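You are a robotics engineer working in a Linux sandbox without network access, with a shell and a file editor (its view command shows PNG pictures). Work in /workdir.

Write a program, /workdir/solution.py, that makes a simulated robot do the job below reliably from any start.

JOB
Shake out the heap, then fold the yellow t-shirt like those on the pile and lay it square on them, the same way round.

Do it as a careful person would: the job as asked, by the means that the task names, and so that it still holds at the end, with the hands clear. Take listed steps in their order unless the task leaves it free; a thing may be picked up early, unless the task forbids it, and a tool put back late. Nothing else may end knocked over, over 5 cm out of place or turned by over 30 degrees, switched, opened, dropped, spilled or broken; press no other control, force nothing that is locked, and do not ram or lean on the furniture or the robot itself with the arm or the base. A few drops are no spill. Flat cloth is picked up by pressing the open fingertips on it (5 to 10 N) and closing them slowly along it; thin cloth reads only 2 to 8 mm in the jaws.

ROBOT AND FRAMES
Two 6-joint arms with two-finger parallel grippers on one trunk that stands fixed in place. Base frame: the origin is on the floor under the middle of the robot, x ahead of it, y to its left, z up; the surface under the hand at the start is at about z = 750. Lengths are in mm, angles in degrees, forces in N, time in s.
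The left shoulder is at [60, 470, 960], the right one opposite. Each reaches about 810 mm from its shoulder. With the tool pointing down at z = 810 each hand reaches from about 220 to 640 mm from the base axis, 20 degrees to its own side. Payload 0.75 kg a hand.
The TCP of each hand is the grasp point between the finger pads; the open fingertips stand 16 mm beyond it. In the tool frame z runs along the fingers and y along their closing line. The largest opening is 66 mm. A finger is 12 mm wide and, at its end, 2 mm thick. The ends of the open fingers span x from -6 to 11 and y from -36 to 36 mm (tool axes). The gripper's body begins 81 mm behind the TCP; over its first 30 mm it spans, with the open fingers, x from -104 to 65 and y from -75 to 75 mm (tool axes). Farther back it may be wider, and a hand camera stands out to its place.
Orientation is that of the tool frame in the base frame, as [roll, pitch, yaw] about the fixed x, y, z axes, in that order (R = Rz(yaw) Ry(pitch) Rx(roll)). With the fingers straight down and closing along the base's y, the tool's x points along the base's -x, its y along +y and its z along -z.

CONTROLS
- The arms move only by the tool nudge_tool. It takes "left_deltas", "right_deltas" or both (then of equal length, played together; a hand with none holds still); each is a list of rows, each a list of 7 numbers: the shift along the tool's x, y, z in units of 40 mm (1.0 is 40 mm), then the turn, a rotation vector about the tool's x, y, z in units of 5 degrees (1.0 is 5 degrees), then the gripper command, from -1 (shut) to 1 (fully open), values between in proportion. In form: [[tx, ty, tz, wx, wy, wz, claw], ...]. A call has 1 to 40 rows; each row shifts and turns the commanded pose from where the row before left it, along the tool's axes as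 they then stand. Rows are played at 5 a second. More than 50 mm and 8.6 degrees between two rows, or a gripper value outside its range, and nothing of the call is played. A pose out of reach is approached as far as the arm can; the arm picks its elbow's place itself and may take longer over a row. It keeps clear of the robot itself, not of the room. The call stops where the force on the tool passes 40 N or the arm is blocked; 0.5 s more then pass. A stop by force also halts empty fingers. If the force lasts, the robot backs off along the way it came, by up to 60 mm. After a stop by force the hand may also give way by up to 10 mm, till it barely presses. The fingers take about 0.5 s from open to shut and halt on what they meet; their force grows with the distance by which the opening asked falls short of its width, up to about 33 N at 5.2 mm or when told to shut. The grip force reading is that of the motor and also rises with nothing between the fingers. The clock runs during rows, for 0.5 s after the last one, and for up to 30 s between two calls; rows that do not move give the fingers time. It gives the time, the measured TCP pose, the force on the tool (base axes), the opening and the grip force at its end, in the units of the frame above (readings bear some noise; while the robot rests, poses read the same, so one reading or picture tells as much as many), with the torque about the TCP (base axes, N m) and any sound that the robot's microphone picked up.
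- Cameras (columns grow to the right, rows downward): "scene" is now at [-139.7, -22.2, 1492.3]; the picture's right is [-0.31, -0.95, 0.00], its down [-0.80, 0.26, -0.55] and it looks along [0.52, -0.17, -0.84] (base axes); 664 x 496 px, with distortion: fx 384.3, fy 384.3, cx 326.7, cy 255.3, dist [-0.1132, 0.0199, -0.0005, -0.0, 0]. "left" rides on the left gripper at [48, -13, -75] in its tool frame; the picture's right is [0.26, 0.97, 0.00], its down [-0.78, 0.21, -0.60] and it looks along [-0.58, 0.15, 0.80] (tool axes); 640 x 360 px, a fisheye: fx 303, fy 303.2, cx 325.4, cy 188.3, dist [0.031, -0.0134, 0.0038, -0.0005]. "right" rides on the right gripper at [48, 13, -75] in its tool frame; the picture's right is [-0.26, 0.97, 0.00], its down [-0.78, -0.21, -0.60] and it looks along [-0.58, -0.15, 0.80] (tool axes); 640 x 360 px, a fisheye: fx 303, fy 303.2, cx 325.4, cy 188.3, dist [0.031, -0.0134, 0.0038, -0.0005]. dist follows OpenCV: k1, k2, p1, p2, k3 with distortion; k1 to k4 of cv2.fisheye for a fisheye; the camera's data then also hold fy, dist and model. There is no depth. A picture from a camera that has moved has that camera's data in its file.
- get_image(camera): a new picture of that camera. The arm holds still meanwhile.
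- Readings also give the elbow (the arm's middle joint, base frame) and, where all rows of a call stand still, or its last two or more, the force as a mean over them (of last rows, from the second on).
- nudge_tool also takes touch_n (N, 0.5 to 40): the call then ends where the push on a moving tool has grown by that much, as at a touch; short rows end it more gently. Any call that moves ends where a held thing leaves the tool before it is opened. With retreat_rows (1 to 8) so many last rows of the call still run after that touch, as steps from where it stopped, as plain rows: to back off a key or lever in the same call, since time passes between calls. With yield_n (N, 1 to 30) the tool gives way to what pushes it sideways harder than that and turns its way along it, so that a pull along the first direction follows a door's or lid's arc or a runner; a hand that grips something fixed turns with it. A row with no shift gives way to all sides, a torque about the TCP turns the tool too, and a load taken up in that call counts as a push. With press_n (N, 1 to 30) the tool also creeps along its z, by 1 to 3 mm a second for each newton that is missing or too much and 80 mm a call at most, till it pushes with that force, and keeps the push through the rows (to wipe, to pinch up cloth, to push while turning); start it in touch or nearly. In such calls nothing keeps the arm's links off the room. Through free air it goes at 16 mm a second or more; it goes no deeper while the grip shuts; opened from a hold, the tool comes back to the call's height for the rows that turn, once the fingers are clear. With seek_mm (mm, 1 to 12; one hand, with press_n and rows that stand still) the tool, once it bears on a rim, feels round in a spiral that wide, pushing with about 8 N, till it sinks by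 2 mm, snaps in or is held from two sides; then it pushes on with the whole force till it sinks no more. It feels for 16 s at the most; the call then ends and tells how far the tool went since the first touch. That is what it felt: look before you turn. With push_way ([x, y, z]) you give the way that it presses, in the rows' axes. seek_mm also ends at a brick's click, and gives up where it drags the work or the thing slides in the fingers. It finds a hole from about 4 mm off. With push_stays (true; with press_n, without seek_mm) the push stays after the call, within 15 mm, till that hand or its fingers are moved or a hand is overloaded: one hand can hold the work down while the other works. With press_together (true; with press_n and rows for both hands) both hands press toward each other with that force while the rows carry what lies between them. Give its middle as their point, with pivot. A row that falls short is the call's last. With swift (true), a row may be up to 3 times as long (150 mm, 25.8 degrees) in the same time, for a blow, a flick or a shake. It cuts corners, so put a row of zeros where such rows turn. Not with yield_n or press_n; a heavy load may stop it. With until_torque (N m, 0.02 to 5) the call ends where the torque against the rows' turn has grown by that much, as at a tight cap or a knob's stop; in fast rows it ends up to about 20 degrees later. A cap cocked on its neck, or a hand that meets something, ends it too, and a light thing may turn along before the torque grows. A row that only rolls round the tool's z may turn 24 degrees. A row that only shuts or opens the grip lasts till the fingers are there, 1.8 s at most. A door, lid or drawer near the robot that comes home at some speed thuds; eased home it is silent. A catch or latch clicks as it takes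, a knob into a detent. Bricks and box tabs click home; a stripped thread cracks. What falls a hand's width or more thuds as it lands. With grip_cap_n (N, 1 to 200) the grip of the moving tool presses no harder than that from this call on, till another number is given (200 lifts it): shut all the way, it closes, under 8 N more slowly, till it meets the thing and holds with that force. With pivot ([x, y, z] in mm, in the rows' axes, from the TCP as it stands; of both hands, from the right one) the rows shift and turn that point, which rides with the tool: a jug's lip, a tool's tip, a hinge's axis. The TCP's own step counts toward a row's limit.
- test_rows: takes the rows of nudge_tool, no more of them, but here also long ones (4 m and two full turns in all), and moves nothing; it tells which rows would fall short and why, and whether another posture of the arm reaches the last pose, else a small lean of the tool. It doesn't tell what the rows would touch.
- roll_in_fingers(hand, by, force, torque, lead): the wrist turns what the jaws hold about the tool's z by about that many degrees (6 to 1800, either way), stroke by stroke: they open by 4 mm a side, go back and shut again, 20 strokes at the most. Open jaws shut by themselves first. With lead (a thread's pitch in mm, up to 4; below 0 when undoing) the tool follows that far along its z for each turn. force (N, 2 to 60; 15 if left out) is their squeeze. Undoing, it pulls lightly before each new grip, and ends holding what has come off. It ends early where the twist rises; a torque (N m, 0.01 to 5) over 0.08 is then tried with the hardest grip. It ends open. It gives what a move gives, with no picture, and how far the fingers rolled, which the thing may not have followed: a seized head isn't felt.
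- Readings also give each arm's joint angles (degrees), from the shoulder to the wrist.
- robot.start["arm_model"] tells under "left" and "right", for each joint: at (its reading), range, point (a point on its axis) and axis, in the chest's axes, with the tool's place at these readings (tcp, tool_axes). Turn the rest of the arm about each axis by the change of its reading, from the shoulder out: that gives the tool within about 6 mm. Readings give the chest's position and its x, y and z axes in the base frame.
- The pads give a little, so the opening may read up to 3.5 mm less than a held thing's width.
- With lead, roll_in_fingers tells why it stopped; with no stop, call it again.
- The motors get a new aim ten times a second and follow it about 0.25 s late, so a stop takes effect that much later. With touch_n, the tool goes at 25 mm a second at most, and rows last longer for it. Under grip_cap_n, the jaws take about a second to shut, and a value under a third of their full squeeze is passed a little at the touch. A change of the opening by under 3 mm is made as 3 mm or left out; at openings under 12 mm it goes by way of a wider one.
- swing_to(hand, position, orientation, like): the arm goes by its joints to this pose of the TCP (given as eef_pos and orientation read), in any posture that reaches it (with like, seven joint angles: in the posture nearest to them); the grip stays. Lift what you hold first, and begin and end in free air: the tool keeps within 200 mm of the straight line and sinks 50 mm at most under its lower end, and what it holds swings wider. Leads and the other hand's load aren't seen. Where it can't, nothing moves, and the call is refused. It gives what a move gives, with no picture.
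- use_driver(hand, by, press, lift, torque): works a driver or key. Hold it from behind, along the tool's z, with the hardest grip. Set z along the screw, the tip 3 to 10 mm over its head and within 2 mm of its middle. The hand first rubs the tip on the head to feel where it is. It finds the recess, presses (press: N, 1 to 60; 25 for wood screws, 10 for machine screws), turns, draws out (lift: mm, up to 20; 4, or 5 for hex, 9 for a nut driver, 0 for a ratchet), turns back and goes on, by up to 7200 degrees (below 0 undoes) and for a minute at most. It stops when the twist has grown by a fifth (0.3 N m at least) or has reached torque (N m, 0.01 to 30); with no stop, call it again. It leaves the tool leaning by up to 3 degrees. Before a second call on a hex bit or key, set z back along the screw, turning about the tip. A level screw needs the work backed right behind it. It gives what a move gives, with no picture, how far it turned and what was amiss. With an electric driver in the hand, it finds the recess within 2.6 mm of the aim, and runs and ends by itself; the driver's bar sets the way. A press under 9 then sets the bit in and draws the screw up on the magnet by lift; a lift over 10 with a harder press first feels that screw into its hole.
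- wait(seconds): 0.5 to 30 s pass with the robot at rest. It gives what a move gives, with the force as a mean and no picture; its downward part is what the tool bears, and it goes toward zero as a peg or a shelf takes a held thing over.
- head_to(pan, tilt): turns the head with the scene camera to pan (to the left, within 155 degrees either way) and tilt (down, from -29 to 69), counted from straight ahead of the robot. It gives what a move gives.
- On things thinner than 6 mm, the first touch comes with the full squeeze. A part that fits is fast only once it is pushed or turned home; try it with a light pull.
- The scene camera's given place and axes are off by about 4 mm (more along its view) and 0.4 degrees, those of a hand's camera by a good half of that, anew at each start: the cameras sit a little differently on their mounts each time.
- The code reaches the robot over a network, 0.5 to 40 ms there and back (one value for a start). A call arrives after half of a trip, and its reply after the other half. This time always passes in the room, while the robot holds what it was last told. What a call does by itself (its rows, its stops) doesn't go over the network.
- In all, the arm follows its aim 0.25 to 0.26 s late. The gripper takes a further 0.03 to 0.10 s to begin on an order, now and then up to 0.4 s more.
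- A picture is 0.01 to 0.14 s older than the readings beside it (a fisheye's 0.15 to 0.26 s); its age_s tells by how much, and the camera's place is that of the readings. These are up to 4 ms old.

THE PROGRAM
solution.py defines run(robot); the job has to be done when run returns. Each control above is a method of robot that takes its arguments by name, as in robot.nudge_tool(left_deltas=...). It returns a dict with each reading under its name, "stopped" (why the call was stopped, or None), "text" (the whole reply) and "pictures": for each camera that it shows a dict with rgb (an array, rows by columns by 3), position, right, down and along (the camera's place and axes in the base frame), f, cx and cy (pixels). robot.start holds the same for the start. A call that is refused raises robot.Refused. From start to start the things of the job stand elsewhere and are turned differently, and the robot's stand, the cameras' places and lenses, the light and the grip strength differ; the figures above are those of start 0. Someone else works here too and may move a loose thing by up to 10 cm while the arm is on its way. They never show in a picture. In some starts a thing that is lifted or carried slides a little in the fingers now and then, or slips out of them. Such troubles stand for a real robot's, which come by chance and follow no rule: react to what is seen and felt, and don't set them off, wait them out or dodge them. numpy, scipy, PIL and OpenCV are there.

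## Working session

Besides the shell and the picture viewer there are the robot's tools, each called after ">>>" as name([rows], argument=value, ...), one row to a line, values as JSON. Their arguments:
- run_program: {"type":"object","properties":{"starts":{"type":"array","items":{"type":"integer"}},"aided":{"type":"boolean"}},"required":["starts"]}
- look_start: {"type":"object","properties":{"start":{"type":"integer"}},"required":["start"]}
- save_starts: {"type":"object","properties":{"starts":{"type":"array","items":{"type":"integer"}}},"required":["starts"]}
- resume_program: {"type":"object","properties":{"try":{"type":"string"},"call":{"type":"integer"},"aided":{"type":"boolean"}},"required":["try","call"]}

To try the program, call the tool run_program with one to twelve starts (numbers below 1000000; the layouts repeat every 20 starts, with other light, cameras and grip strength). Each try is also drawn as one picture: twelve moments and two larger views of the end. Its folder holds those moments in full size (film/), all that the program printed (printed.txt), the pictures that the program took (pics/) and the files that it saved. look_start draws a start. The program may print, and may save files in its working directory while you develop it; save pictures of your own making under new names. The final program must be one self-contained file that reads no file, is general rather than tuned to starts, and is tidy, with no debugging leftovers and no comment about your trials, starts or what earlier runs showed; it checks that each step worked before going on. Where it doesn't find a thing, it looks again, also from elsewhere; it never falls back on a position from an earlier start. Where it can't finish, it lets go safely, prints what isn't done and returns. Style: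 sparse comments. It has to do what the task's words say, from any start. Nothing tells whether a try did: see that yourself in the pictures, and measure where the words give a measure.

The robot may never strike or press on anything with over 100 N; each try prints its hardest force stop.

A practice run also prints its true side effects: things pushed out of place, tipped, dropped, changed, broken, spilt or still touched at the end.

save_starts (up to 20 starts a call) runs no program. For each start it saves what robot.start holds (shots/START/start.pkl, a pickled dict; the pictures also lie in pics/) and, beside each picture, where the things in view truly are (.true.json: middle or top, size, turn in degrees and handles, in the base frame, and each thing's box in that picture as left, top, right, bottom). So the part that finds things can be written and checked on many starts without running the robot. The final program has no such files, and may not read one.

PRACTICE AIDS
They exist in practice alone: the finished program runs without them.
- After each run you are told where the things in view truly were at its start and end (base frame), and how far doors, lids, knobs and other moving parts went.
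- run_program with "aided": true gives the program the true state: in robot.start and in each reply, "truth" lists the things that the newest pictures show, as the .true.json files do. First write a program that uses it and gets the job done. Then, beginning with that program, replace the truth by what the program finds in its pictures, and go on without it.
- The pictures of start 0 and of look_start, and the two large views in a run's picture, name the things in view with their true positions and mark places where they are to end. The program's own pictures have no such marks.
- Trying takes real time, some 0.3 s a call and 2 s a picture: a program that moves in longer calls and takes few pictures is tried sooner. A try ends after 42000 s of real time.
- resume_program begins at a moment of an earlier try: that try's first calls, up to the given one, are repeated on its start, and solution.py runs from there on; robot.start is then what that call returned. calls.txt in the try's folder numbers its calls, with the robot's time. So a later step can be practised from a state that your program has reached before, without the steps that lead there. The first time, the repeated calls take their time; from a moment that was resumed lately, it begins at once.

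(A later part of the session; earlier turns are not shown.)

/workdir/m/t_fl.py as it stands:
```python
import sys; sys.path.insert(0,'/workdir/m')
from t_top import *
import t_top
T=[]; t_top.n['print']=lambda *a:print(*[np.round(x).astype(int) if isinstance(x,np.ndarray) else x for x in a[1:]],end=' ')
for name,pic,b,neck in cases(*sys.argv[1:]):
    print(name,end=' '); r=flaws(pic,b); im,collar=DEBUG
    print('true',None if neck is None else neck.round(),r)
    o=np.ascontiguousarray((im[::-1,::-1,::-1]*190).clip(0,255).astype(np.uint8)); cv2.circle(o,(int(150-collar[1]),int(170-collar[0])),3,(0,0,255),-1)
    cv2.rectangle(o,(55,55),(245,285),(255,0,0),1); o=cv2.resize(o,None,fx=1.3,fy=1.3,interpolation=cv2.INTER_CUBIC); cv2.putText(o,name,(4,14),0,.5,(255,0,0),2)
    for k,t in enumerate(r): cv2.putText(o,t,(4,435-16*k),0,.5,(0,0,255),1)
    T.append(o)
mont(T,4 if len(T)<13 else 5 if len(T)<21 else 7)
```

>>> run_program(starts=[400,401,402,403,404,405,406,407,408,409,410,412], aided=true)

```text
start 400: the program ran to its end; ended at 621 s after 515 calls; force stops 2, the hardest at 40 N; side effects: none; picture: runs/044_start400/film.png
truly, at the start (base frame, mm): t-shirt middle [338.0, -33.0, 780.0], its own corners (two of the hem, then the upper outer ends) [[312.0, -38.0, 762.0], [333.0, -50.0, 751.0], [383.0, -129.0, 751.0], [327.0, 71.0, 766.0]], the middle of its top edge [391.0, -21.0, 752.0], 22% lying open; folded t-shirt middle [400.0, -419.0, 793.0], turned -99.0 degrees; folded t-shirt middle [401.0, -425.0, 772.0], turned -100.0 degrees; shirt board middle [400.0, -417.0, 756.0], turned -100.0 degrees
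truly, at the end (base frame, mm): t-shirt middle [384.0, -417.0, 816.0], its own corners (two of the hem, then the upper outer ends) [[466.0, -392.0, 818.0], [440.0, -542.0, 807.0], [443.0, -429.0, 812.0], [428.0, -322.0, 788.0]], the middle of its top edge [506.0, -420.0, 806.0], 31% lying open; folded t-shirt middle [399.0, -429.0, 793.0], turned -99.0 degrees; folded t-shirt middle [400.0, -435.0, 772.0], turned -101.0 degrees; shirt board middle [399.0, -427.0, 756.0], turned -100.0 degrees

start 401: the program ran to its end; ended at 480 s after 371 calls; force stops 2, the hardest at 40 N; side effects: none; picture: runs/044_start401/film.png
truly, at the start (base frame, mm): t-shirt middle [488.0, -6.0, 780.0], its own corners (two of the hem, then the upper outer ends) [[462.0, -9.0, 762.0], [482.0, -23.0, 751.0], [527.0, -105.0, 751.0], [484.0, 98.0, 766.0]], the middle of its top edge [542.0, 2.0, 752.0], 22% lying open; folded t-shirt middle [458.0, -376.0, 793.0], turned -65.0 degrees; folded t-shirt middle [459.0, -378.0, 772.0], turned -66.0 degrees; shirt board middle [457.0, -375.0, 756.0], turned -65.0 degrees
truly, at the end (base frame, mm): t-shirt middle [469.0, -368.0, 817.0], its own corners (two of the hem, then the upper outer ends) [[468.0, -264.0, 793.0], [557.0, -439.0, 818.0], [574.0, -398.0, 809.0], [470.0, -286.0, 816.0]], the middle of its top edge [566.0, -307.0, 786.0], 29% lying open; folded t-shirt middle [463.0, -378.0, 793.0], turned -61.0 degrees; folded t-shirt middle [463.0, -380.0, 772.0], turned -63.0 degrees; shirt board middle [461.0, -376.0, 756.0], turned -62.0 degrees

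start 402: the program ran to its end; ended at 805 s after 637 calls; force stops 3, the hardest at 48 N; side effects: none; picture: runs/044_start402/film.png
truly, at the start (base frame, mm): t-shirt middle [489.0, 43.0, 780.0], its own corners (two of the hem, then the upper outer ends) [[464.0, 37.0, 762.0], [485.0, 25.0, 751.0], [540.0, -51.0, 751.0], [473.0, 146.0, 766.0]], the middle of its top edge [543.0, 57.0, 752.0], 22% lying open; folded t-shirt middle [426.0, -332.0, 793.0], turned -120.0 degrees; folded t-shirt middle [426.0, -328.0, 772.0], turned -122.0 degrees; shirt board middle [427.0, -331.0, 756.0], turned -121.0 degrees
truly, at the end (base frame, mm): t-shirt middle [380.0, -326.0, 817.0], its own corners (two of the hem, then the upper outer ends) [[476.0, -291.0, 806.0], [424.0, -427.0, 819.0], [392.0, -399.0, 813.0], [457.0, -249.0, 830.0]], the middle of its top edge [501.0, -373.0, 798.0], 30% lying open; folded t-shirt middle [385.0, -338.0, 793.0], turned -101.0 degrees; folded t-shirt middle [386.0, -341.0, 772.0], turned -102.0 degrees; shirt board middle [385.0, -331.0, 756.0], turned -100.0 degrees

start 403: the program ran to its end; ended at 529 s after 428 calls; force stops 1, the hardest at 40 N; side effects: none; picture: runs/044_start403/film.png
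truly, at the start (base frame, mm): t-shirt middle [410.0, -9.0, 780.0], its own corners (two of the hem, then the upper outer ends) [[392.0, -28.0, 762.0], [416.0, -27.0, 751.0], [502.0, -63.0, 751.0], [343.0, 70.0, 766.0]], the middle of its top edge [448.0, 30.0, 752.0], 21% lying open; folded t-shirt middle [419.0, -435.0, 793.0], turned -60.0 degrees; folded t-shirt middle [419.0, -437.0, 772.0], turned -62.0 degrees; shirt board middle [418.0, -434.0, 756.0], turned -61.0 degrees
truly, at the end (base frame, mm): t-shirt middle [413.0, -432.0, 817.0], its own corners (two of the hem, then the upper outer ends) [[466.0, -361.0, 805.0], [513.0, -491.0, 812.0], [499.0, -450.0, 805.0], [429.0, -352.0, 833.0]], the middle of its top edge [527.0, -380.0, 792.0], 30% lying open; folded t-shirt middle [419.0, -440.0, 793.0], turned -68.0 degrees; folded t-shirt middle [420.0, -439.0, 772.0], turned -69.0 degrees; shirt board middle [418.0, -438.0, 756.0], turned -68.0 degrees

start 404: the program ran to its end; ended at 1141 s after 932 calls; force stops 3, the hardest at 46 N; side effects: none; picture: runs/044_start404/film.png
truly, at the start (base frame, mm): t-shirt middle [422.0, 59.0, 780.0], its own corners (two of the hem, then the upper outer ends) [[399.0, 47.0, 762.0], [423.0, 40.0, 751.0], [493.0, -21.0, 751.0], [383.0, 155.0, 766.0]], the middle of its top edge [471.0, 85.0, 752.0], 22% lying open; folded t-shirt middle [456.0, -353.0, 793.0], turned -64.0 degrees; folded t-shirt middle [456.0, -356.0, 772.0], turned -65.0 degrees; shirt board middle [455.0, -352.0, 756.0], turned -65.0 degrees
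truly, at the end (base frame, mm): t-shirt middle [405.0, 126.0, 759.0], its own corners (two of the hem, then the upper outer ends) [[471.0, 294.0, 752.0], [281.0, 304.0, 752.0], [216.0, 71.0, 759.0], [486.0, 126.0, 751.0]], the middle of its top edge [435.0, -57.0, 755.0], 66% lying open; folded t-shirt middle [466.0, -358.0, 793.0], turned -66.0 degrees; folded t-shirt middle [467.0, -358.0, 772.0], turned -68.0 degrees; shirt board middle [464.0, -356.0, 756.0], turned -67.0 degrees

start 405: the program ran to its end; ended at 1307 s after 1025 calls; force stops 1, the hardest at 46 N; side effects: none; picture: runs/044_start405/film.png
truly, at the start (base frame, mm): t-shirt middle [483.0, 81.0, 780.0], its own corners (two of the hem, then the upper outer ends) [[458.0, 71.0, 762.0], [481.0, 63.0, 751.0], [546.0, -4.0, 751.0], [451.0, 180.0, 766.0]], the middle of its top edge [533.0, 103.0, 752.0], 22% lying open; folded t-shirt middle [436.0, -307.0, 793.0], turned -93.0 degrees; folded t-shirt middle [437.0, -309.0, 772.0], turned -94.0 degrees; shirt board middle [435.0, -306.0, 756.0], turned -93.0 degrees
truly, at the end (base frame, mm): t-shirt middle [427.0, -290.0, 820.0], its own corners (two of the hem, then the upper outer ends) [[460.0, -237.0, 817.0], [508.0, -332.0, 808.0], [520.0, -342.0, 812.0], [460.0, -183.0, 814.0]], the middle of its top edge [551.0, -272.0, 807.0], 26% lying open; folded t-shirt middle [436.0, -296.0, 793.0], turned -85.0 degrees; folded t-shirt middle [439.0, -292.0, 772.0], turned -86.0 degrees; shirt board middle [435.0, -295.0, 756.0], turned -85.0 degrees

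start 406: the program ran to its end; ended at 1561 s after 1289 calls; force stops 4, the hardest at 46 N; side effects: none; picture: runs/044_start406/film.png
truly, at the start (base frame, mm): t-shirt middle [400.0, 84.0, 780.0], its own corners (two of the hem, then the upper outer ends) [[378.0, 69.0, 762.0], [402.0, 65.0, 751.0], [479.0, 12.0, 751.0], [351.0, 175.0, 766.0]], the middle of its top edge [445.0, 114.0, 752.0], 22% lying open; folded t-shirt middle [497.0, -312.0, 793.0], turned -116.0 degrees; folded t-shirt middle [496.0, -307.0, 772.0], turned -117.0 degrees; shirt board middle [497.0, -311.0, 756.0], turned -117.0 degrees
truly, at the end (base frame, mm): t-shirt middle [449.0, -6.0, 759.0], its own corners (two of the hem, then the upper outer ends) [[620.0, 29.0, 774.0], [668.0, 3.0, 766.0], [332.0, -128.0, 762.0], [334.0, 114.0, 754.0]], the middle of its top edge [257.0, -23.0, 761.0], 50% lying open; folded t-shirt middle [500.0, -318.0, 793.0], turned -98.0 degrees; folded t-shirt middle [501.0, -322.0, 772.0], turned -99.0 degrees; shirt board middle [500.0, -314.0, 756.0], turned -99.0 degrees

start 407: the program ran to its end; ended at 858 s after 693 calls; force stops 1, the hardest at 46 N; side effects: none; picture: runs/044_start407/film.png
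truly, at the start (base frame, mm): t-shirt middle [362.0, -95.0, 780.0], its own corners (two of the hem, then the upper outer ends) [[336.0, -97.0, 762.0], [355.0, -112.0, 751.0], [397.0, -195.0, 751.0], [362.0, 9.0, 766.0]], the middle of its top edge [417.0, -89.0, 752.0], 22% lying open; folded t-shirt middle [371.0, -383.0, 793.0], turned -73.0 degrees; folded t-shirt middle [373.0, -379.0, 772.0], turned -74.0 degrees; shirt board middle [371.0, -382.0, 756.0], turned -74.0 degrees
truly, at the end (base frame, mm): t-shirt middle [358.0, -376.0, 819.0], its own corners (two of the hem, then the upper outer ends) [[417.0, -282.0, 807.0], [447.0, -435.0, 813.0], [442.0, -399.0, 814.0], [347.0, -291.0, 813.0]], the middle of its top edge [473.0, -343.0, 801.0], 28% lying open; folded t-shirt middle [361.0, -388.0, 793.0], turned -82.0 degrees; folded t-shirt middle [364.0, -381.0, 772.0], turned -83.0 degrees; shirt board middle [360.0, -386.0, 756.0], turned -83.0 degrees

start 408: the program ran to its end; ended at 925 s after 755 calls; force stops 0; side effects: none; picture: runs/044_start408/film.png
truly, at the start (base frame, mm): t-shirt middle [401.0, -93.0, 780.0], its own corners (two of the hem, then the upper outer ends) [[374.0, -92.0, 762.0], [392.0, -109.0, 751.0], [423.0, -196.0, 751.0], [413.0, 10.0, 766.0]], the middle of its top edge [455.0, -94.0, 752.0], 22% lying open; folded t-shirt middle [468.0, -338.0, 793.0], turned -93.0 degrees; folded t-shirt middle [469.0, -340.0, 772.0], turned -94.0 degrees; shirt board middle [467.0, -337.0, 756.0], turned -93.0 degrees
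truly, at the end (base frame, mm): t-shirt middle [454.0, -306.0, 819.0], its own corners (two of the hem, then the upper outer ends) [[507.0, -266.0, 810.0], [510.0, -360.0, 818.0], [514.0, -404.0, 810.0], [491.0, -253.0, 827.0]], the middle of its top edge [591.0, -311.0, 805.0], 29% lying open; folded t-shirt middle [476.0, -318.0, 793.0], turned -106.0 degrees; folded t-shirt middle [477.0, -319.0, 772.0], turned -107.0 degrees; shirt board middle [477.0, -314.0, 756.0], turned -105.0 degrees

start 409: the program ran to its end; ended at 405 s after 332 calls; force stops 0; side effects: none; picture: runs/044_start409/film.png
truly, at the start (base frame, mm): t-shirt middle [445.0, -23.0, 780.0], its own corners (two of the hem, then the upper outer ends) [[419.0, -27.0, 762.0], [439.0, -40.0, 751.0], [488.0, -120.0, 751.0], [436.0, 81.0, 766.0]], the middle of its top edge [499.0, -12.0, 752.0], 22% lying open; folded t-shirt middle [382.0, -353.0, 793.0], turned -94.0 degrees; folded t-shirt middle [384.0, -356.0, 772.0], turned -95.0 degrees; shirt board middle [382.0, -352.0, 756.0], turned -94.0 degrees
truly, at the end (base frame, mm): t-shirt middle [369.0, -348.0, 820.0], its own corners (two of the hem, then the upper outer ends) [[424.0, -325.0, 825.0], [429.0, -397.0, 812.0], [435.0, -422.0, 813.0], [413.0, -271.0, 827.0]], the middle of its top edge [484.0, -350.0, 805.0], 26% lying open; folded t-shirt middle [372.0, -360.0, 793.0], turned -98.0 degrees; folded t-shirt middle [373.0, -366.0, 772.0], turned -99.0 degrees; shirt board middle [372.0, -358.0, 756.0], turned -99.0 degrees

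start 410: the program ran to its end; ended at 72 s after 70 calls; force stops 1, the hardest at 50 N; side effects: pile board was pushed out of place; picture: runs/044_start410/film.png
truly, at the start (base frame, mm): t-shirt middle [458.0, 145.0, 780.0], its own corners (two of the hem, then the upper outer ends) [[438.0, 127.0, 762.0], [462.0, 127.0, 751.0], [546.0, 85.0, 751.0], [395.0, 228.0, 766.0]], the middle of its top edge [498.0, 182.0, 752.0], 22% lying open; folded t-shirt middle [625.0, -95.0, 793.0], turned -11.0 degrees; folded t-shirt middle [626.0, -97.0, 772.0], turned -12.0 degrees; shirt board middle [624.0, -95.0, 756.0], turned -11.0 degrees
truly, at the end (base frame, mm): t-shirt middle [458.0, 145.0, 780.0], its own corners (two of the hem, then the upper outer ends) [[438.0, 127.0, 762.0], [462.0, 127.0, 751.0], [546.0, 85.0, 751.0], [395.0, 228.0, 766.0]], the middle of its top edge [498.0, 182.0, 752.0], 22% lying open; napkin middle [378.0, 699.0, 768.0], its own corners [[379.0, 749.0, 751.0], [469.0, 721.0, 751.0], [330.0, 755.0, 751.0], [288.0, 740.0, 751.0]], 22% lying open

start 412: the program ran to its end; ended at 207 s after 162 calls; force stops 0; side effects: none; picture: runs/044_start412/film.png
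truly, at the start (base frame, mm): t-shirt middle [497.0, 61.0, 780.0], its own corners (two of the hem, then the upper outer ends) [[472.0, 55.0, 762.0], [493.0, 43.0, 751.0], [548.0, -33.0, 751.0], [481.0, 164.0, 766.0]], the middle of its top edge [551.0, 75.0, 752.0], 22% lying open; folded t-shirt middle [419.0, -235.0, 793.0], turned -62.0 degrees; folded t-shirt middle [419.0, -237.0, 772.0], turned -63.0 degrees; shirt board middle [418.0, -234.0, 756.0], turned -63.0 degrees
truly, at the end (base frame, mm): t-shirt middle [416.0, -216.0, 819.0], its own corners (two of the hem, then the upper outer ends) [[476.0, -165.0, 809.0], [508.0, -262.0, 807.0], [470.0, -254.0, 823.0], [436.0, -119.0, 824.0]], the middle of its top edge [529.0, -189.0, 795.0], 25% lying open; folded t-shirt middle [418.0, -230.0, 793.0], turned -66.0 degrees; folded t-shirt middle [419.0, -231.0, 772.0], turned -67.0 degrees; shirt board middle [417.0, -229.0, 756.0], turned -66.0 degrees
```

```bash
cd /workdir; for s in 400 401 402 403 404 405 406 407 408 409 412; do echo "== $s: $(grep -E "^(Not done|Trying|choice|tuck|looks)" runs/044_start$s/log.txt | sed -E 's/^choice (\w+).*/\1/; s/^tuck (\w).*/t\1/; s/^looks.*/LOOK/; s/^Trying again: (.*)/[\1]/' | cut -c1-70 | tr '\n' ' ')"; done; python3 m/t_fl.py 044
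```

```text
== 400: ends hem LOOK [forced] ends hem sleeves hem sleeves [the cloth slipped from a hand] sleeves hem sleeves hem sleeves hem tl LOOK LOOK 
== 401: ends hem LOOK [forced] ends third hem sleeves hem [a place is out of reach] [the shirt is not in sight] LOOK LOOK 
== 402: ends hem LOOK [forced] ends third ends third ends third hem LOOK [its collar is off the middle] ends third ends third [the cloth slipped from a hand] third hem tl LOOK LOOK 
== 403: ends hem LOOK [forced] ends [the cloth slipped from a hand] ends [the cloth slipped from a hand] alone ends third hem sleeves hem sleeves hem LOOK LOOK 
== 404: ends hem tr tr LOOK [forced] ends third [the cloth slipped from a hand] third hem sleeves hem [a place is out of reach] [the shirt is not in sight] LOOK [something sticks out] ends third ends third [the fingers caught no cloth] third ends third ends [the cloth slipped from a hand] ends third hem sleeves hem [the cloth slipped from a hand] alone ends third ends third [the cloth slipped from a hand] third hem ends third ends third ends third tug hem ends third Not done: the shirt would not lie flat Not done: the shirt does not lie as it should: it is not on the pile 
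== 405: ends hem LOOK [forced] ends third ends third ends third side hem sleeves hem [a place is out of reach] [the shirt is not in sight] LOOK [its collar is off the middle] ends [the cloth slipped from a hand] ends [the cloth slipped from a hand] alone ends third ends third hem sleeves hem tl [the fold is not neat] ends third ends third side ends third hem hem sleeves hem tl [a place is out of reach] Not done: the shirt is not in sight LOOK 
== 406: ends hem LOOK [forced] ends [the cloth slipped from a hand] ends third [the cloth slipped from a hand] third ends third ends [the cloth slipped from a hand] hem sleeves [the cloth slipped from a hand] ends third ends third hem ends third ends third ends third hem sleeves hem tl LOOK [something sticks out] ends [the cloth slipped from a hand] ends third ends third [the cloth slipped from a hand] third ends third ends third [the cloth slipped from a hand] third hem sleeves hem tl LOOK [something sticks out] ends third hem [the shirt no longer lies straight] Not done: the shirt no longer lies straight Not done: the shirt does not lie as it should: it is not on the pile 
== 407: ends hem LOOK [forced] ends [the fingers caught no cloth] ends third ends third hem tl [a place is out of reach] [the shirt is not in sight] LOOK [something sticks out] ends third hem sleeves hem sleeves hem LOOK LOOK 
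== 408: ends hem LOOK [forced] ends third hem sleeves hem [a place is out of reach] [the shirt is not in sight] LOOK [it stands over the pile, its collar is off the middle] ends third hem side hem sleeves hem LOOK [it stands over the pile, its collar is off the middle] ends third hem [the shirt is not where it was seen] tr [a place is out of reach] Not done: the shirt is not in sight LOOK Not done: the shirt does not lie as it should: it stands over the pile 
== 409: ends hem LOOK [forced] ends hem sleeves hem LOOK LOOK 
== 412: ends hem [a place is out of reach] Not done: it found no way there; nothing moved LOOK 
044_400 [-4  6  0  2] [ 8  2  5 13] 7858 120 [49 -4] [ 0 -6 -1] true [101.   1.] []
044_400 [ 0 -2 14 12] [3 0 7 4] 8115 0 [55 18] [-3 -3 -1] true [105.  25.] []
044_400 [ 0 -2 14 12] [1 1 6 5] 7990 2 [57 18] [-6  1  0] true [104.  25.] []
044_401 [  6 -10  10   2] [10  1  7  2] 7358 64 [61  8] [-9 -4 -5] true [115.  17.] []
044_401 [ 16 -10  12   6] [12  2  8 13] 7500 318 [81 10] [-9 -4 -5] true [125.  13.] []
044_401 [ 16 -10  14   6] [12  1  8  5] 7470 290 [79  8] [-8 -6 -4] true [125.  12.] []
044_402 [ 0 -6  6  6] [3 2 4 6] 8145 38 [63 -4] [-6  2  0] true [116.  -2.] []
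044_402 [ 4  0 14  6] [ 8  1 12  4] 7840 15 [ 55 -34] [-9  7  0] true [106. -35.] ['its collar is off the middle']
044_402 [ 8 -6 20 14] [ 8  1 11  9] 7708 13 [ 67 -18] [-9  5  0] true [121. -19.] []
044_402 [10 -4 18 18] [ 8  2 11 10] 7703 43 [ 69 -14] [-10   6   0] true [122. -21.] []
044_403 [  6 -10   4   4] [9 1 2 1] 7755 46 [69 20] [  3 -16   0] true [119.  22.] []
044_403 [14 -8 16  8] [11  1  9  4] 7085 0 [65  8] [  0 -18   0] true [123.  14.] []
044_403 [12 -8 16 10] [11  1  7  4] 7037 12 [65 10] [ -6 -19   0] true [123.  13.] []
044_404 [-2  6 12  6] [9 3 7 1] 7833 0 [47 22] [  5 -15   0] true [103.  23.] []
044_404 [14 -8 12  8] [ 8  3 14  5] 8180 72 [77 22] [  6 -15  -1] true [128.  20.] ['something sticks out']
044_405 [-8 28 32 -6] [4 4 1 6] 8900 662 [ 81 -22] [ 26 -26  -8] true [107.  26.] ['it stands over the pile']
044_405 [-114 -114  -94  -94] [0 0 0 0] 22896 0 [ 35 -56] [-44 -44  -8] true [90. 42.] ['its collar is off the middle']
044_405 [-20  38  12  22] [ 3  7 12 10] 7014 244 [51 36] [ -1 -43   0] true [118.  13.] ['it stands over the pile', 'its collar is off the middle']
044_406 [-32  24 -48  56] [2 0 1 1] 4956 4667 [ 61 -52] [ 26 -44  -2] true [107.  27.] ['it stands over the pile', 'it is short of the near edge', 'it is not smooth', 'its collar is off the middle']
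044_406 [-34  26 -82  56] [3 3 2 0] 9707 2044 [ 63 -52] [  3 -27   6] true [116.  21.] ['it stands over the pile', 'it is short of the near edge', 'its collar is off the middle']
044_406 [-114 -114  -94  -94] [0 0 0 0] 22896 0 [ 35 -56] [-44 -44  -8] true [103.  29.] ['its collar is off the middle']
044_407 [ 4 -6 16  8] [ 5  1 13  8] 7715 83 [63 -2] [-9 12  0] true [118.   6.] []
044_407 [-6  0 12  2] [ 9  4  4 14] 7173 59 [49 10] [-6 17  1] true [99.  9.] ['something sticks out']
044_407 [10 -4 12 -2] [13  1  1  9] 8140 95 [65 20] [-10  14   2] true [117.  29.] []
044_407 [10 -4 14 -4] [12  1  0  8] 8090 100 [63 22] [-3 19  2] true [117.  29.] []
044_408 [ 0 26 18 -4] [ 1 10  4  4] 8039 32 [43 56] [  3 -23   2] true [96. 55.] ['it stands over the pile', 'its collar is off the middle']
044_408 [-4 36 14  6] [9 8 6 6] 7017 12 [35 54] [  2 -21   2] true [83. 58.] ['it stands over the pile', 'its collar is off the middle']
044_408 [-2 26  6 12] [10  6  3  4] 7756 0 [35 50] [  2 -23   2] true [86. 47.] ['it stands over the pile', 'its collar is off the middle']
044_408 [12 32  6  6] [10 11  8  7] 7638 0 [39 28] [  1 -28   1] true [109.  32.] ['it stands over the pile', 'its collar is off the middle']
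044_409 [ 10 -10  -2   0] [14  1  6  7] 7782 30 [ 67 -20] [  9 -20   2] true [117. -14.] []
044_409 [  2  -8   2 -12] [4 1 2 1] 7806 172 [61 20] [  7 -18   4] true [109.  25.] []
044_409 [  2  -8   2 -12] [4 2 1 1] 7801 185 [61 20] [  2 -20   4] true [109.  25.] []
044_412 [  6 -12  10 -12] [ 6  1 11  0] 7204 311 [ 75 -12] [12 20 -2] true [119.  -9.] []
```

View /workdir/tmp/o.png

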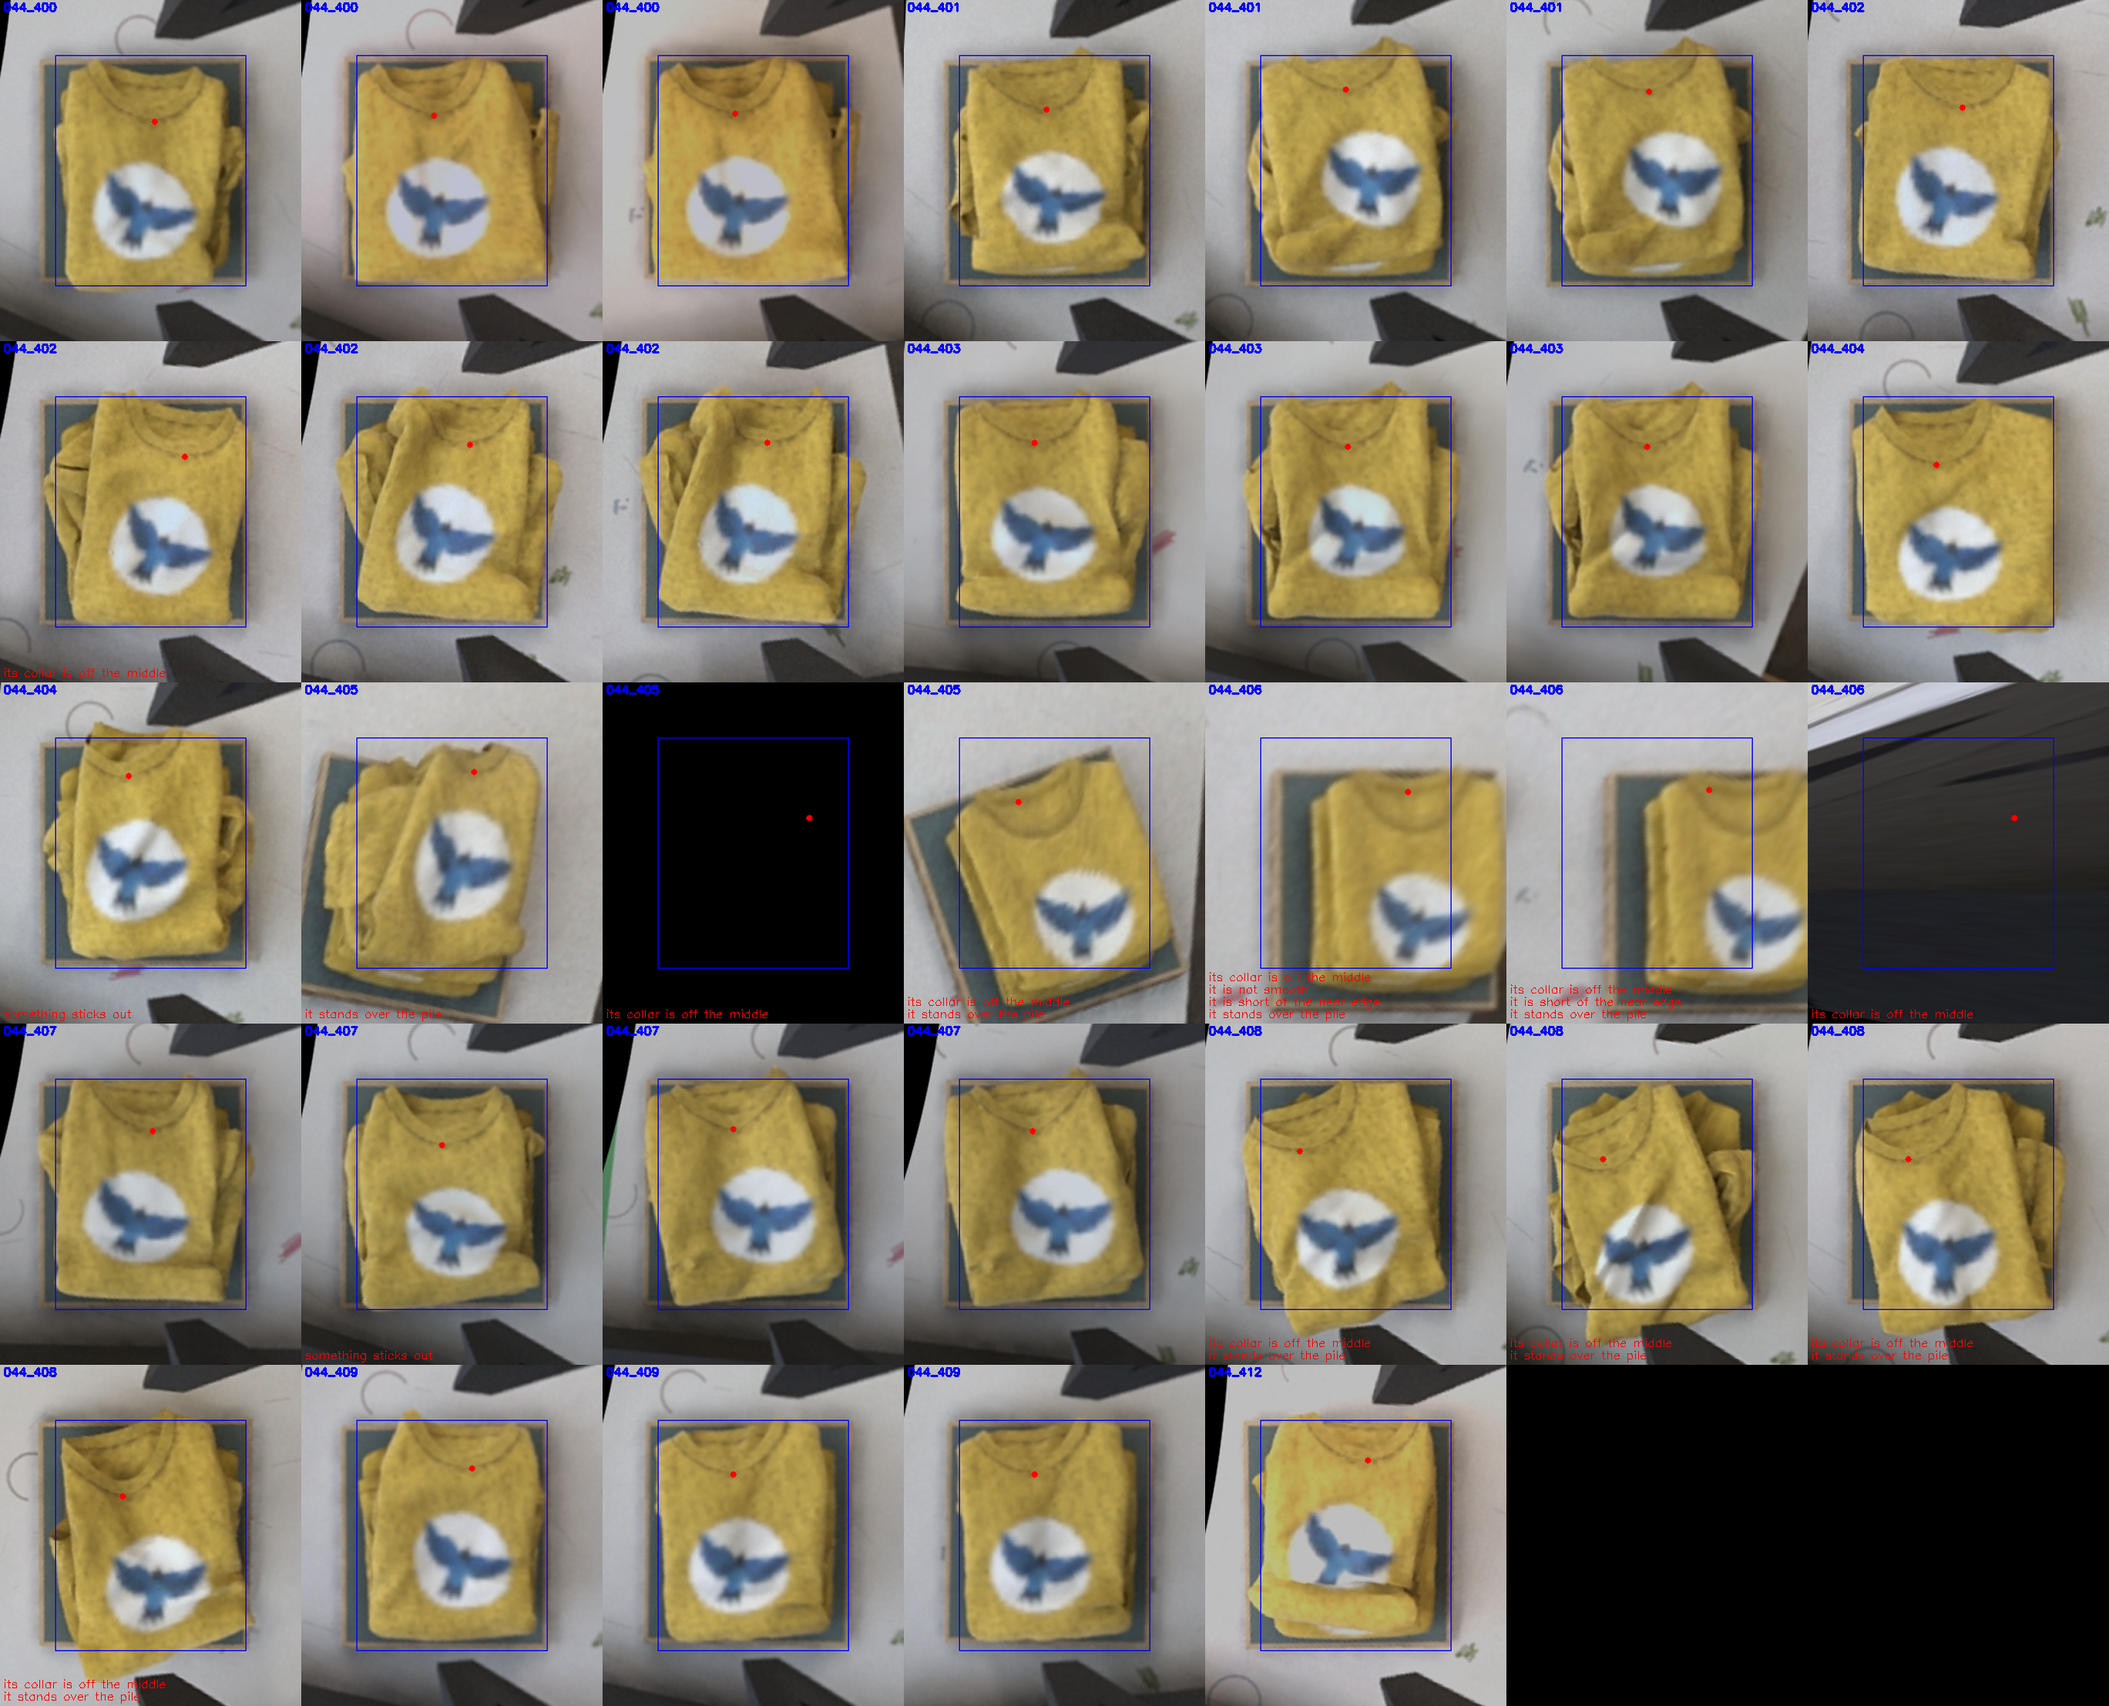

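```bash
cd /workdir && for s in 401 404 405 407 408 412; do echo == $s; grep -A22 -E "(again|done): (a place|it found)" runs/044_start$s/log.txt | grep -E "again|done|line .* in (turn_onto|drawn|<list|pile_fl|park|set_down|withdraw)|at\(pile" | cut -c1-150 | head -8; grep -E "^at hang" runs/044_start$s/log.txt; done; grep -B12 -m1 "again: a place" runs/044_start412/log.txt | cut -c1-140;  grep -A40 -m1 "again: a place" runs/044_start412/log.txt | tail -28 | cut -c1-140
```

```text
== 401
Trying again: a place is out of reach
  File "solution.py", line 1259, in turn_onto_pile
    arms.move(at(pile, 115, 1, 840, 0, 0, opening), dict(at(pile, 76, 1, 836, 0, 0, opening), step=16))
at hang [ 403. -274.   34.] [ 403. -274.   34.]
at hang [ 411.  -288.    37.5] [ 411.  -288.    37.5]
== 404
Trying again: a place is out of reach
  File "solution.py", line 1259, in turn_onto_pile
    arms.move(at(pile, 115, 1, 840, 0, 0, opening), dict(at(pile, 76, 1, 836, 0, 0, opening), step=16))
at hang [ 421. -277.   27.] [ 420. -277.   27.]
at hang [ 426. -287.   28.] [ 426. -287.   28.]
== 405
Trying again: a place is out of reach
  File "solution.py", line 1259, in turn_onto_pile
    arms.move(at(pile, 115, 1, 840, 0, 0, opening), dict(at(pile, 76, 1, 836, 0, 0, opening), step=16))
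Trying again: a place is out of reach
  File "solution.py", line 1259, in turn_onto_pile
    arms.move(at(pile, 115, 1, 840, 0, 0, opening), dict(at(pile, 76, 1, 836, 0, 0, opening), step=16))
at hang [ 414. -271.   23.] [ 414. -271.   23.]
at hang [ 412.  -277.    30.5] [ 412.  -277.    30.5]
at hang [ 421.  -285.    30.5] [ 421.  -285.    30.5]
== 407
Trying again: a place is out of reach
  File "solution.py", line 1257, in turn_onto_pile
    arms.move(dict(at(pile, 117, 1, 824, 0, 0, opening), rows=4))
at hang [ 346. -253.    2.] [ 346. -253.    2.]
at hang [ 360.  -330.    18.5] [ 360.  -330.    18.5]
at hang [ 338.  -244.     5.5] [ 338.  -244.     5.5]
== 408
Trying again: a place is out of reach
  File "solution.py", line 1257, in turn_onto_pile
    arms.move(dict(at(pile, 117, 1, 824, 0, 0, opening), rows=4))
Trying again: a place is out of reach
  File "solution.py", line 1259, in turn_onto_pile
    arms.move(at(pile, 115, 1, 840, 0, 0, opening), dict(at(pile, 76, 1, 836, 0, 0, opening), step=16))
at hang [ 435.  -270.    24.5] [ 435.  -270.    24.5]
at hang [ 426. -281.   35.] [ 426. -281.   35.]
at hang [ 431.  -278.    24.5] [ 431.  -278.    24.5]
at hang [ 417. -279.   35.] [ 416. -279.   35.]
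== 412
Trying again: a place is out of reach
  File "solution.py", line 1257, in turn_onto_pile
    arms.move(dict(at(pile, 117, 1, 824, 0, 0, opening), rows=4))
Not done: it found no way there; nothing moved
  File "solution.py", line 1257, in turn_onto_pile
    arms.move(dict(at(pile, 117, 1, 824, 0, 0, opening), rows=4))
at hang [ 445.  -284.    30.5] [ 445.  -284.    30.5]
SHORT left 3 [ 413.9 -236.   856.2]
#139 nudge_tool turn_onto_pile<twice<fold_and_lay dt 68 18:28 clock 184.7 stop None
    l [416, -232, 859] lag [3, 2, 3] F [1, -2, 2] w 7.0 q [-40, 13, 43]
    r [464, -336, 862] lag [0, 4, -4] F [10, 2, -3] w 7.2 q [32, 68, -135]
#140 get_image turn_onto_pile<twice<fold_and_lay.s dt 1 18:28 clock None stop None
    T [[520, -203, 805], [570, -291, 801], [539, -287, 828], [473, -166, 819]] [564.0, -225.0, 770.0] 0.2 888.0 | c [481.0, -261.0, 829.0] [
SHORT left 24 [ 368.  -264.6  820.9]
#141 nudge_tool turn_onto_pile<twice<fold_and_lay dt 52 18:29 clock 185.8 stop None
    l [378, -236, 828] lag [19, 6, 7] F [2, -2, 4] w 7.2 q [-17, 15, 28]
    r [417, -359, 826] lag [-1, 10, -2] F [8, 4, -4] w 7.2 q [32, 63, -141]
#142 get_image turn_onto_pile<twice<fold_and_lay.s dt 2 18:29 clock None stop None
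    T [[495, -217, 810], [539, -309, 808], [500, -306, 823], [450, -176, 824]] [551.0, -233.0, 796.0] 0.2 853.0 | c [445.0, -275.0, 820.0] [
Trying again: a place is out of reach

#143 nudge_tool withdraw<set_down<twice dt 36 18:30 clock 186.8 stop None
    l [361, -241, 824] lag [3, 1, -1] F [1, -5, 1] w 32.0 q [-17, 16, 28]
    r [416, -365, 828] lag [-2, 5, -4] F [5, 1, -5] w 32.0 q [31, 64, -141]
#144 nudge_tool withdraw<set_down<twice dt 28 18:30 clock 187.9 stop None
    l [337, -192, 918] lag [1, 2, -18] F [5, -13, -4] w 32.0 q [-20, 14, 31]
#145 nudge_tool withdraw<set_down<twice dt 23 18:31 clock 189.0 stop None
    r [402, -391, 950] lag [-4, 2, -7] F [0, 1, -4] w 32.0 q [27, 83, -134]
Not done: it found no way there; nothing moved
Traceback (most recent call last):
  File "solution.py", line 1005, in twice
    return step(*args)
  File "solution.py", line 1257, in turn_onto_pile
    arms.move(dict(at(pile, 117, 1, 824, 0, 0, opening), rows=4))
                   ~~^^^^^^^^^^^^^^^^^^^^^^^^^^^^^^^^^^
  File "solution.py", line 1228, in at
    p, R, _ = fit(h, v3(p, z + rise * length) + trim[h], hand(h, frame[2], side))
              ~~~^^^^^^^^^^^^^^^^^^^^^^^^^^^^^^^^^^^^^^^^^^^^^^^^^^^^^^^^^^^^^^^^
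  File "solution.py", line 107, in fit
    raise Trouble('a place is out of reach')
<run_path>.Trouble: a place is out of reach

During handling of the above exception, another exception occurred:

Traceback (most recent call last):
  File "solution.py", line 1325, in run
    step()
    ~~~~^^
```

```bash
cd /workdir; wc -l m/*.py; cat m/dbg.py; cat m/build.py
```

```text
   234 m/a_base.py
     9 m/all.py
   102 m/b2_board.py
   273 m/b_vis.py
     8 m/build.py
   143 m/c_push.py
   523 m/d_job.py
    58 m/dbg.py
    35 m/dry.py
    19 m/dry6.py
    20 m/dry7.py
    19 m/dry8.py
    19 m/dry9.py
    23 m/fake.py
    28 m/hang.py
    26 m/hang2.py
    14 m/lab.py
     8 m/lay.py
    21 m/pic.py
   106 m/r_fold.py
    14 m/r_probe.py
    18 m/r_push.py
    34 m/r_push2.py
     8 m/r_t5.py
    15 m/raw.py
    45 m/reg.py
    38 m/res.py
    15 m/res2.py
    29 m/seq.py
    13 m/shot.py
    18 m/sk.py
    23 m/spr.py
    13 m/st.py
    18 m/stages.py
    20 m/strokes.py
    20 m/t5.py
    11 m/t_back.py
    16 m/t_board.py
    11 m/t_board2.py
    17 m/t_board3.py
    13 m/t_f1.py
    12 m/t_fl.py
    15 m/t_flat.py
    20 m/t_lag.py
    17 m/t_lean.py
    29 m/t_plan.py
    21 m/t_reg.py
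    21 m/t_spr.py
    15 m/t_table.py
    20 m/t_tilt.py
    26 m/t_tip.py
    24 m/t_top.py
    13 m/t_tw.py
    15 m/tail.py
    15 m/tv.py
   135 m/x10.py
   133 m/x11.py
    33 m/x12.py
   106 m/x6.py
   105 m/x7.py
    81 m/x8.py
   130 m/x9.py
  3083 total

# ---------------------------------------------------------------- development only
import time, sys, traceback
LOG = open('log.txt', 'w')
def print(*a):
    LOG.write(' '.join(str(np.round(x, 1)) if isinstance(x, (float, np.floating, np.ndarray)) else str(x) for x in a) + '\n'); LOG.flush()
KNOWN = ('clock', 'left_', 'right_', 'chest', 'head pan', 'left joints allow', 'right joints allow')
class Spy:
    def __init__(s, robot):
        s.r = robot; s.start = robot.start; s.Refused = robot.Refused; s.n = 0; s.truth = robot.start.get('truth'); s.arms = None
    def __getattr__(s, name):
        def call(**k):
            f = sys._getframe(1); tags = []
            while f and f.f_code.co_name != 'run':
                if f.f_code.co_name not in ('move', 'picture', '<dictcomp>', '<listcomp>', 'call'): tags.append(f.f_code.co_name)
                if isinstance(f.f_locals.get('self'), Arms): s.arms = f.f_locals['self']
                f = f.f_back
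            t = time.time(); r = getattr(s.r, name)(**k); s.n += name != 'get_image' or 1
            if r.get('truth') and (name != 'get_image' or k['camera'] == 'scene'): s.truth = r['truth']
            print(f'#{s.n}', name, '<'.join(tags[:3]) + ('.' + k['camera'][0] if name == 'get_image' else ''), 'dt %.0f' % (time.time() - t), time.strftime('%H:%M'), 'clock', r.get('clock'), 'stop', r.get('stopped'))
            for l in r['text'].split('\n'):
                if not l.startswith(KNOWN) and l != 'taken': print('    TEXT', l)
            for h in HANDS:
                if h + '_deltas' not in k and k.get('hand') != h or 'left_eef_pos' not in r: continue
                R = Rot.from_euler('xyz', r[h + '_orientation'], degrees=True).as_matrix(); p = r[h + '_eef_pos'] + TIP * R[:, 2]
                print('   ', h[0], p.round().astype(int).tolist(), 'lag', (p - s.arms.aim[h][0]).round().astype(int).tolist(), 'F', np.round(r[h + '_contact_force']).astype(int).tolist(), 'w', r[h + '_gripper_width'], 'q', np.round(r[h + '_joint angles'][4:]).astype(int).tolist())
            if name == 'get_image' and k['camera'] == 'scene':
                for t in r.get('truth', []) or []:
                    if t.get('name') == 't-shirt': print('    T', np.array(t['own_corners'], int).tolist(), t['neck'], t['lies_open'], t['top_z'], '| c', t['centre'], np.array(t['corners'], int).tolist())
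            return r
        return call
    def lie(s, last):
        if not V.get('lie'): return False
        if last == 'hem': V['n'] = V.get('n', 0) + 1
        if V.get('n') == 2: V['lie'] = False
        return V.get('n') == 1
    def thing(s, name):
        return max((t for t in s.truth if t['name'] == name), key=lambda t: t['centre'][2])
    def true(s, name):
        if not any(t['name'] == name for t in s.truth or []): return None
        t = s.thing(name)
        return np.array([*t['centre'][:2], wrap(t['yaw'] + 90)])

def inspect(job):
    job.arms.picture()
    for t in job.robot.truth or []:
        if 'yaw' in t and 'shirt' in t['name']: print('END', t['name'], t['centre'], t['yaw'])

V = {'redo': 1}; LIE = (); ORDER = [0, 1, 2, 3, 4, 5, 6, 7, 8, 9, 11, 12]
HOMES = [(400,-417),(457,-375),(427,-331),(419,-434),(455,-352),(435,-306),(497,-311),(371,-382),(467,-337),(382,-352),(624,-95),(423,-391),(418,-234),(470,-339),(382,-438),(484,-300),(493,-348),(407,-327),(503,-329),(401,-466)]
def layout(robot):
    t = robot.true('shirt board')
    return None if t is None else int(np.argmin(np.linalg.norm(np.array(HOMES) - t[:2], axis=1) + 0 * t[2]))
def choose(robot):
    s = layout(robot)
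    k = ORDER.index(s) if s in ORDER else 0
    V.update(lie=s in LIE, rel=k % 3, w=(50, 36)[k // 3 % 2])
    print('variant', s, V)
import sys
parts=['a_base','b_vis','b2_board','c_push','d_job']
T=[open(f'/workdir/m/{p}.py').read() for p in parts]
if sys.argv[1]=='final':
    s='\n'.join(l for l in ''.join(T).split('\n') if not l.endswith('#D'))
else:
    s=''.join(T[:-1])+open('/workdir/m/dbg.py').read()+T[-1]+''.join('\n'+open(f).read() for f in sys.argv[2:])
open('/workdir/solution.py','w').write(s)
```

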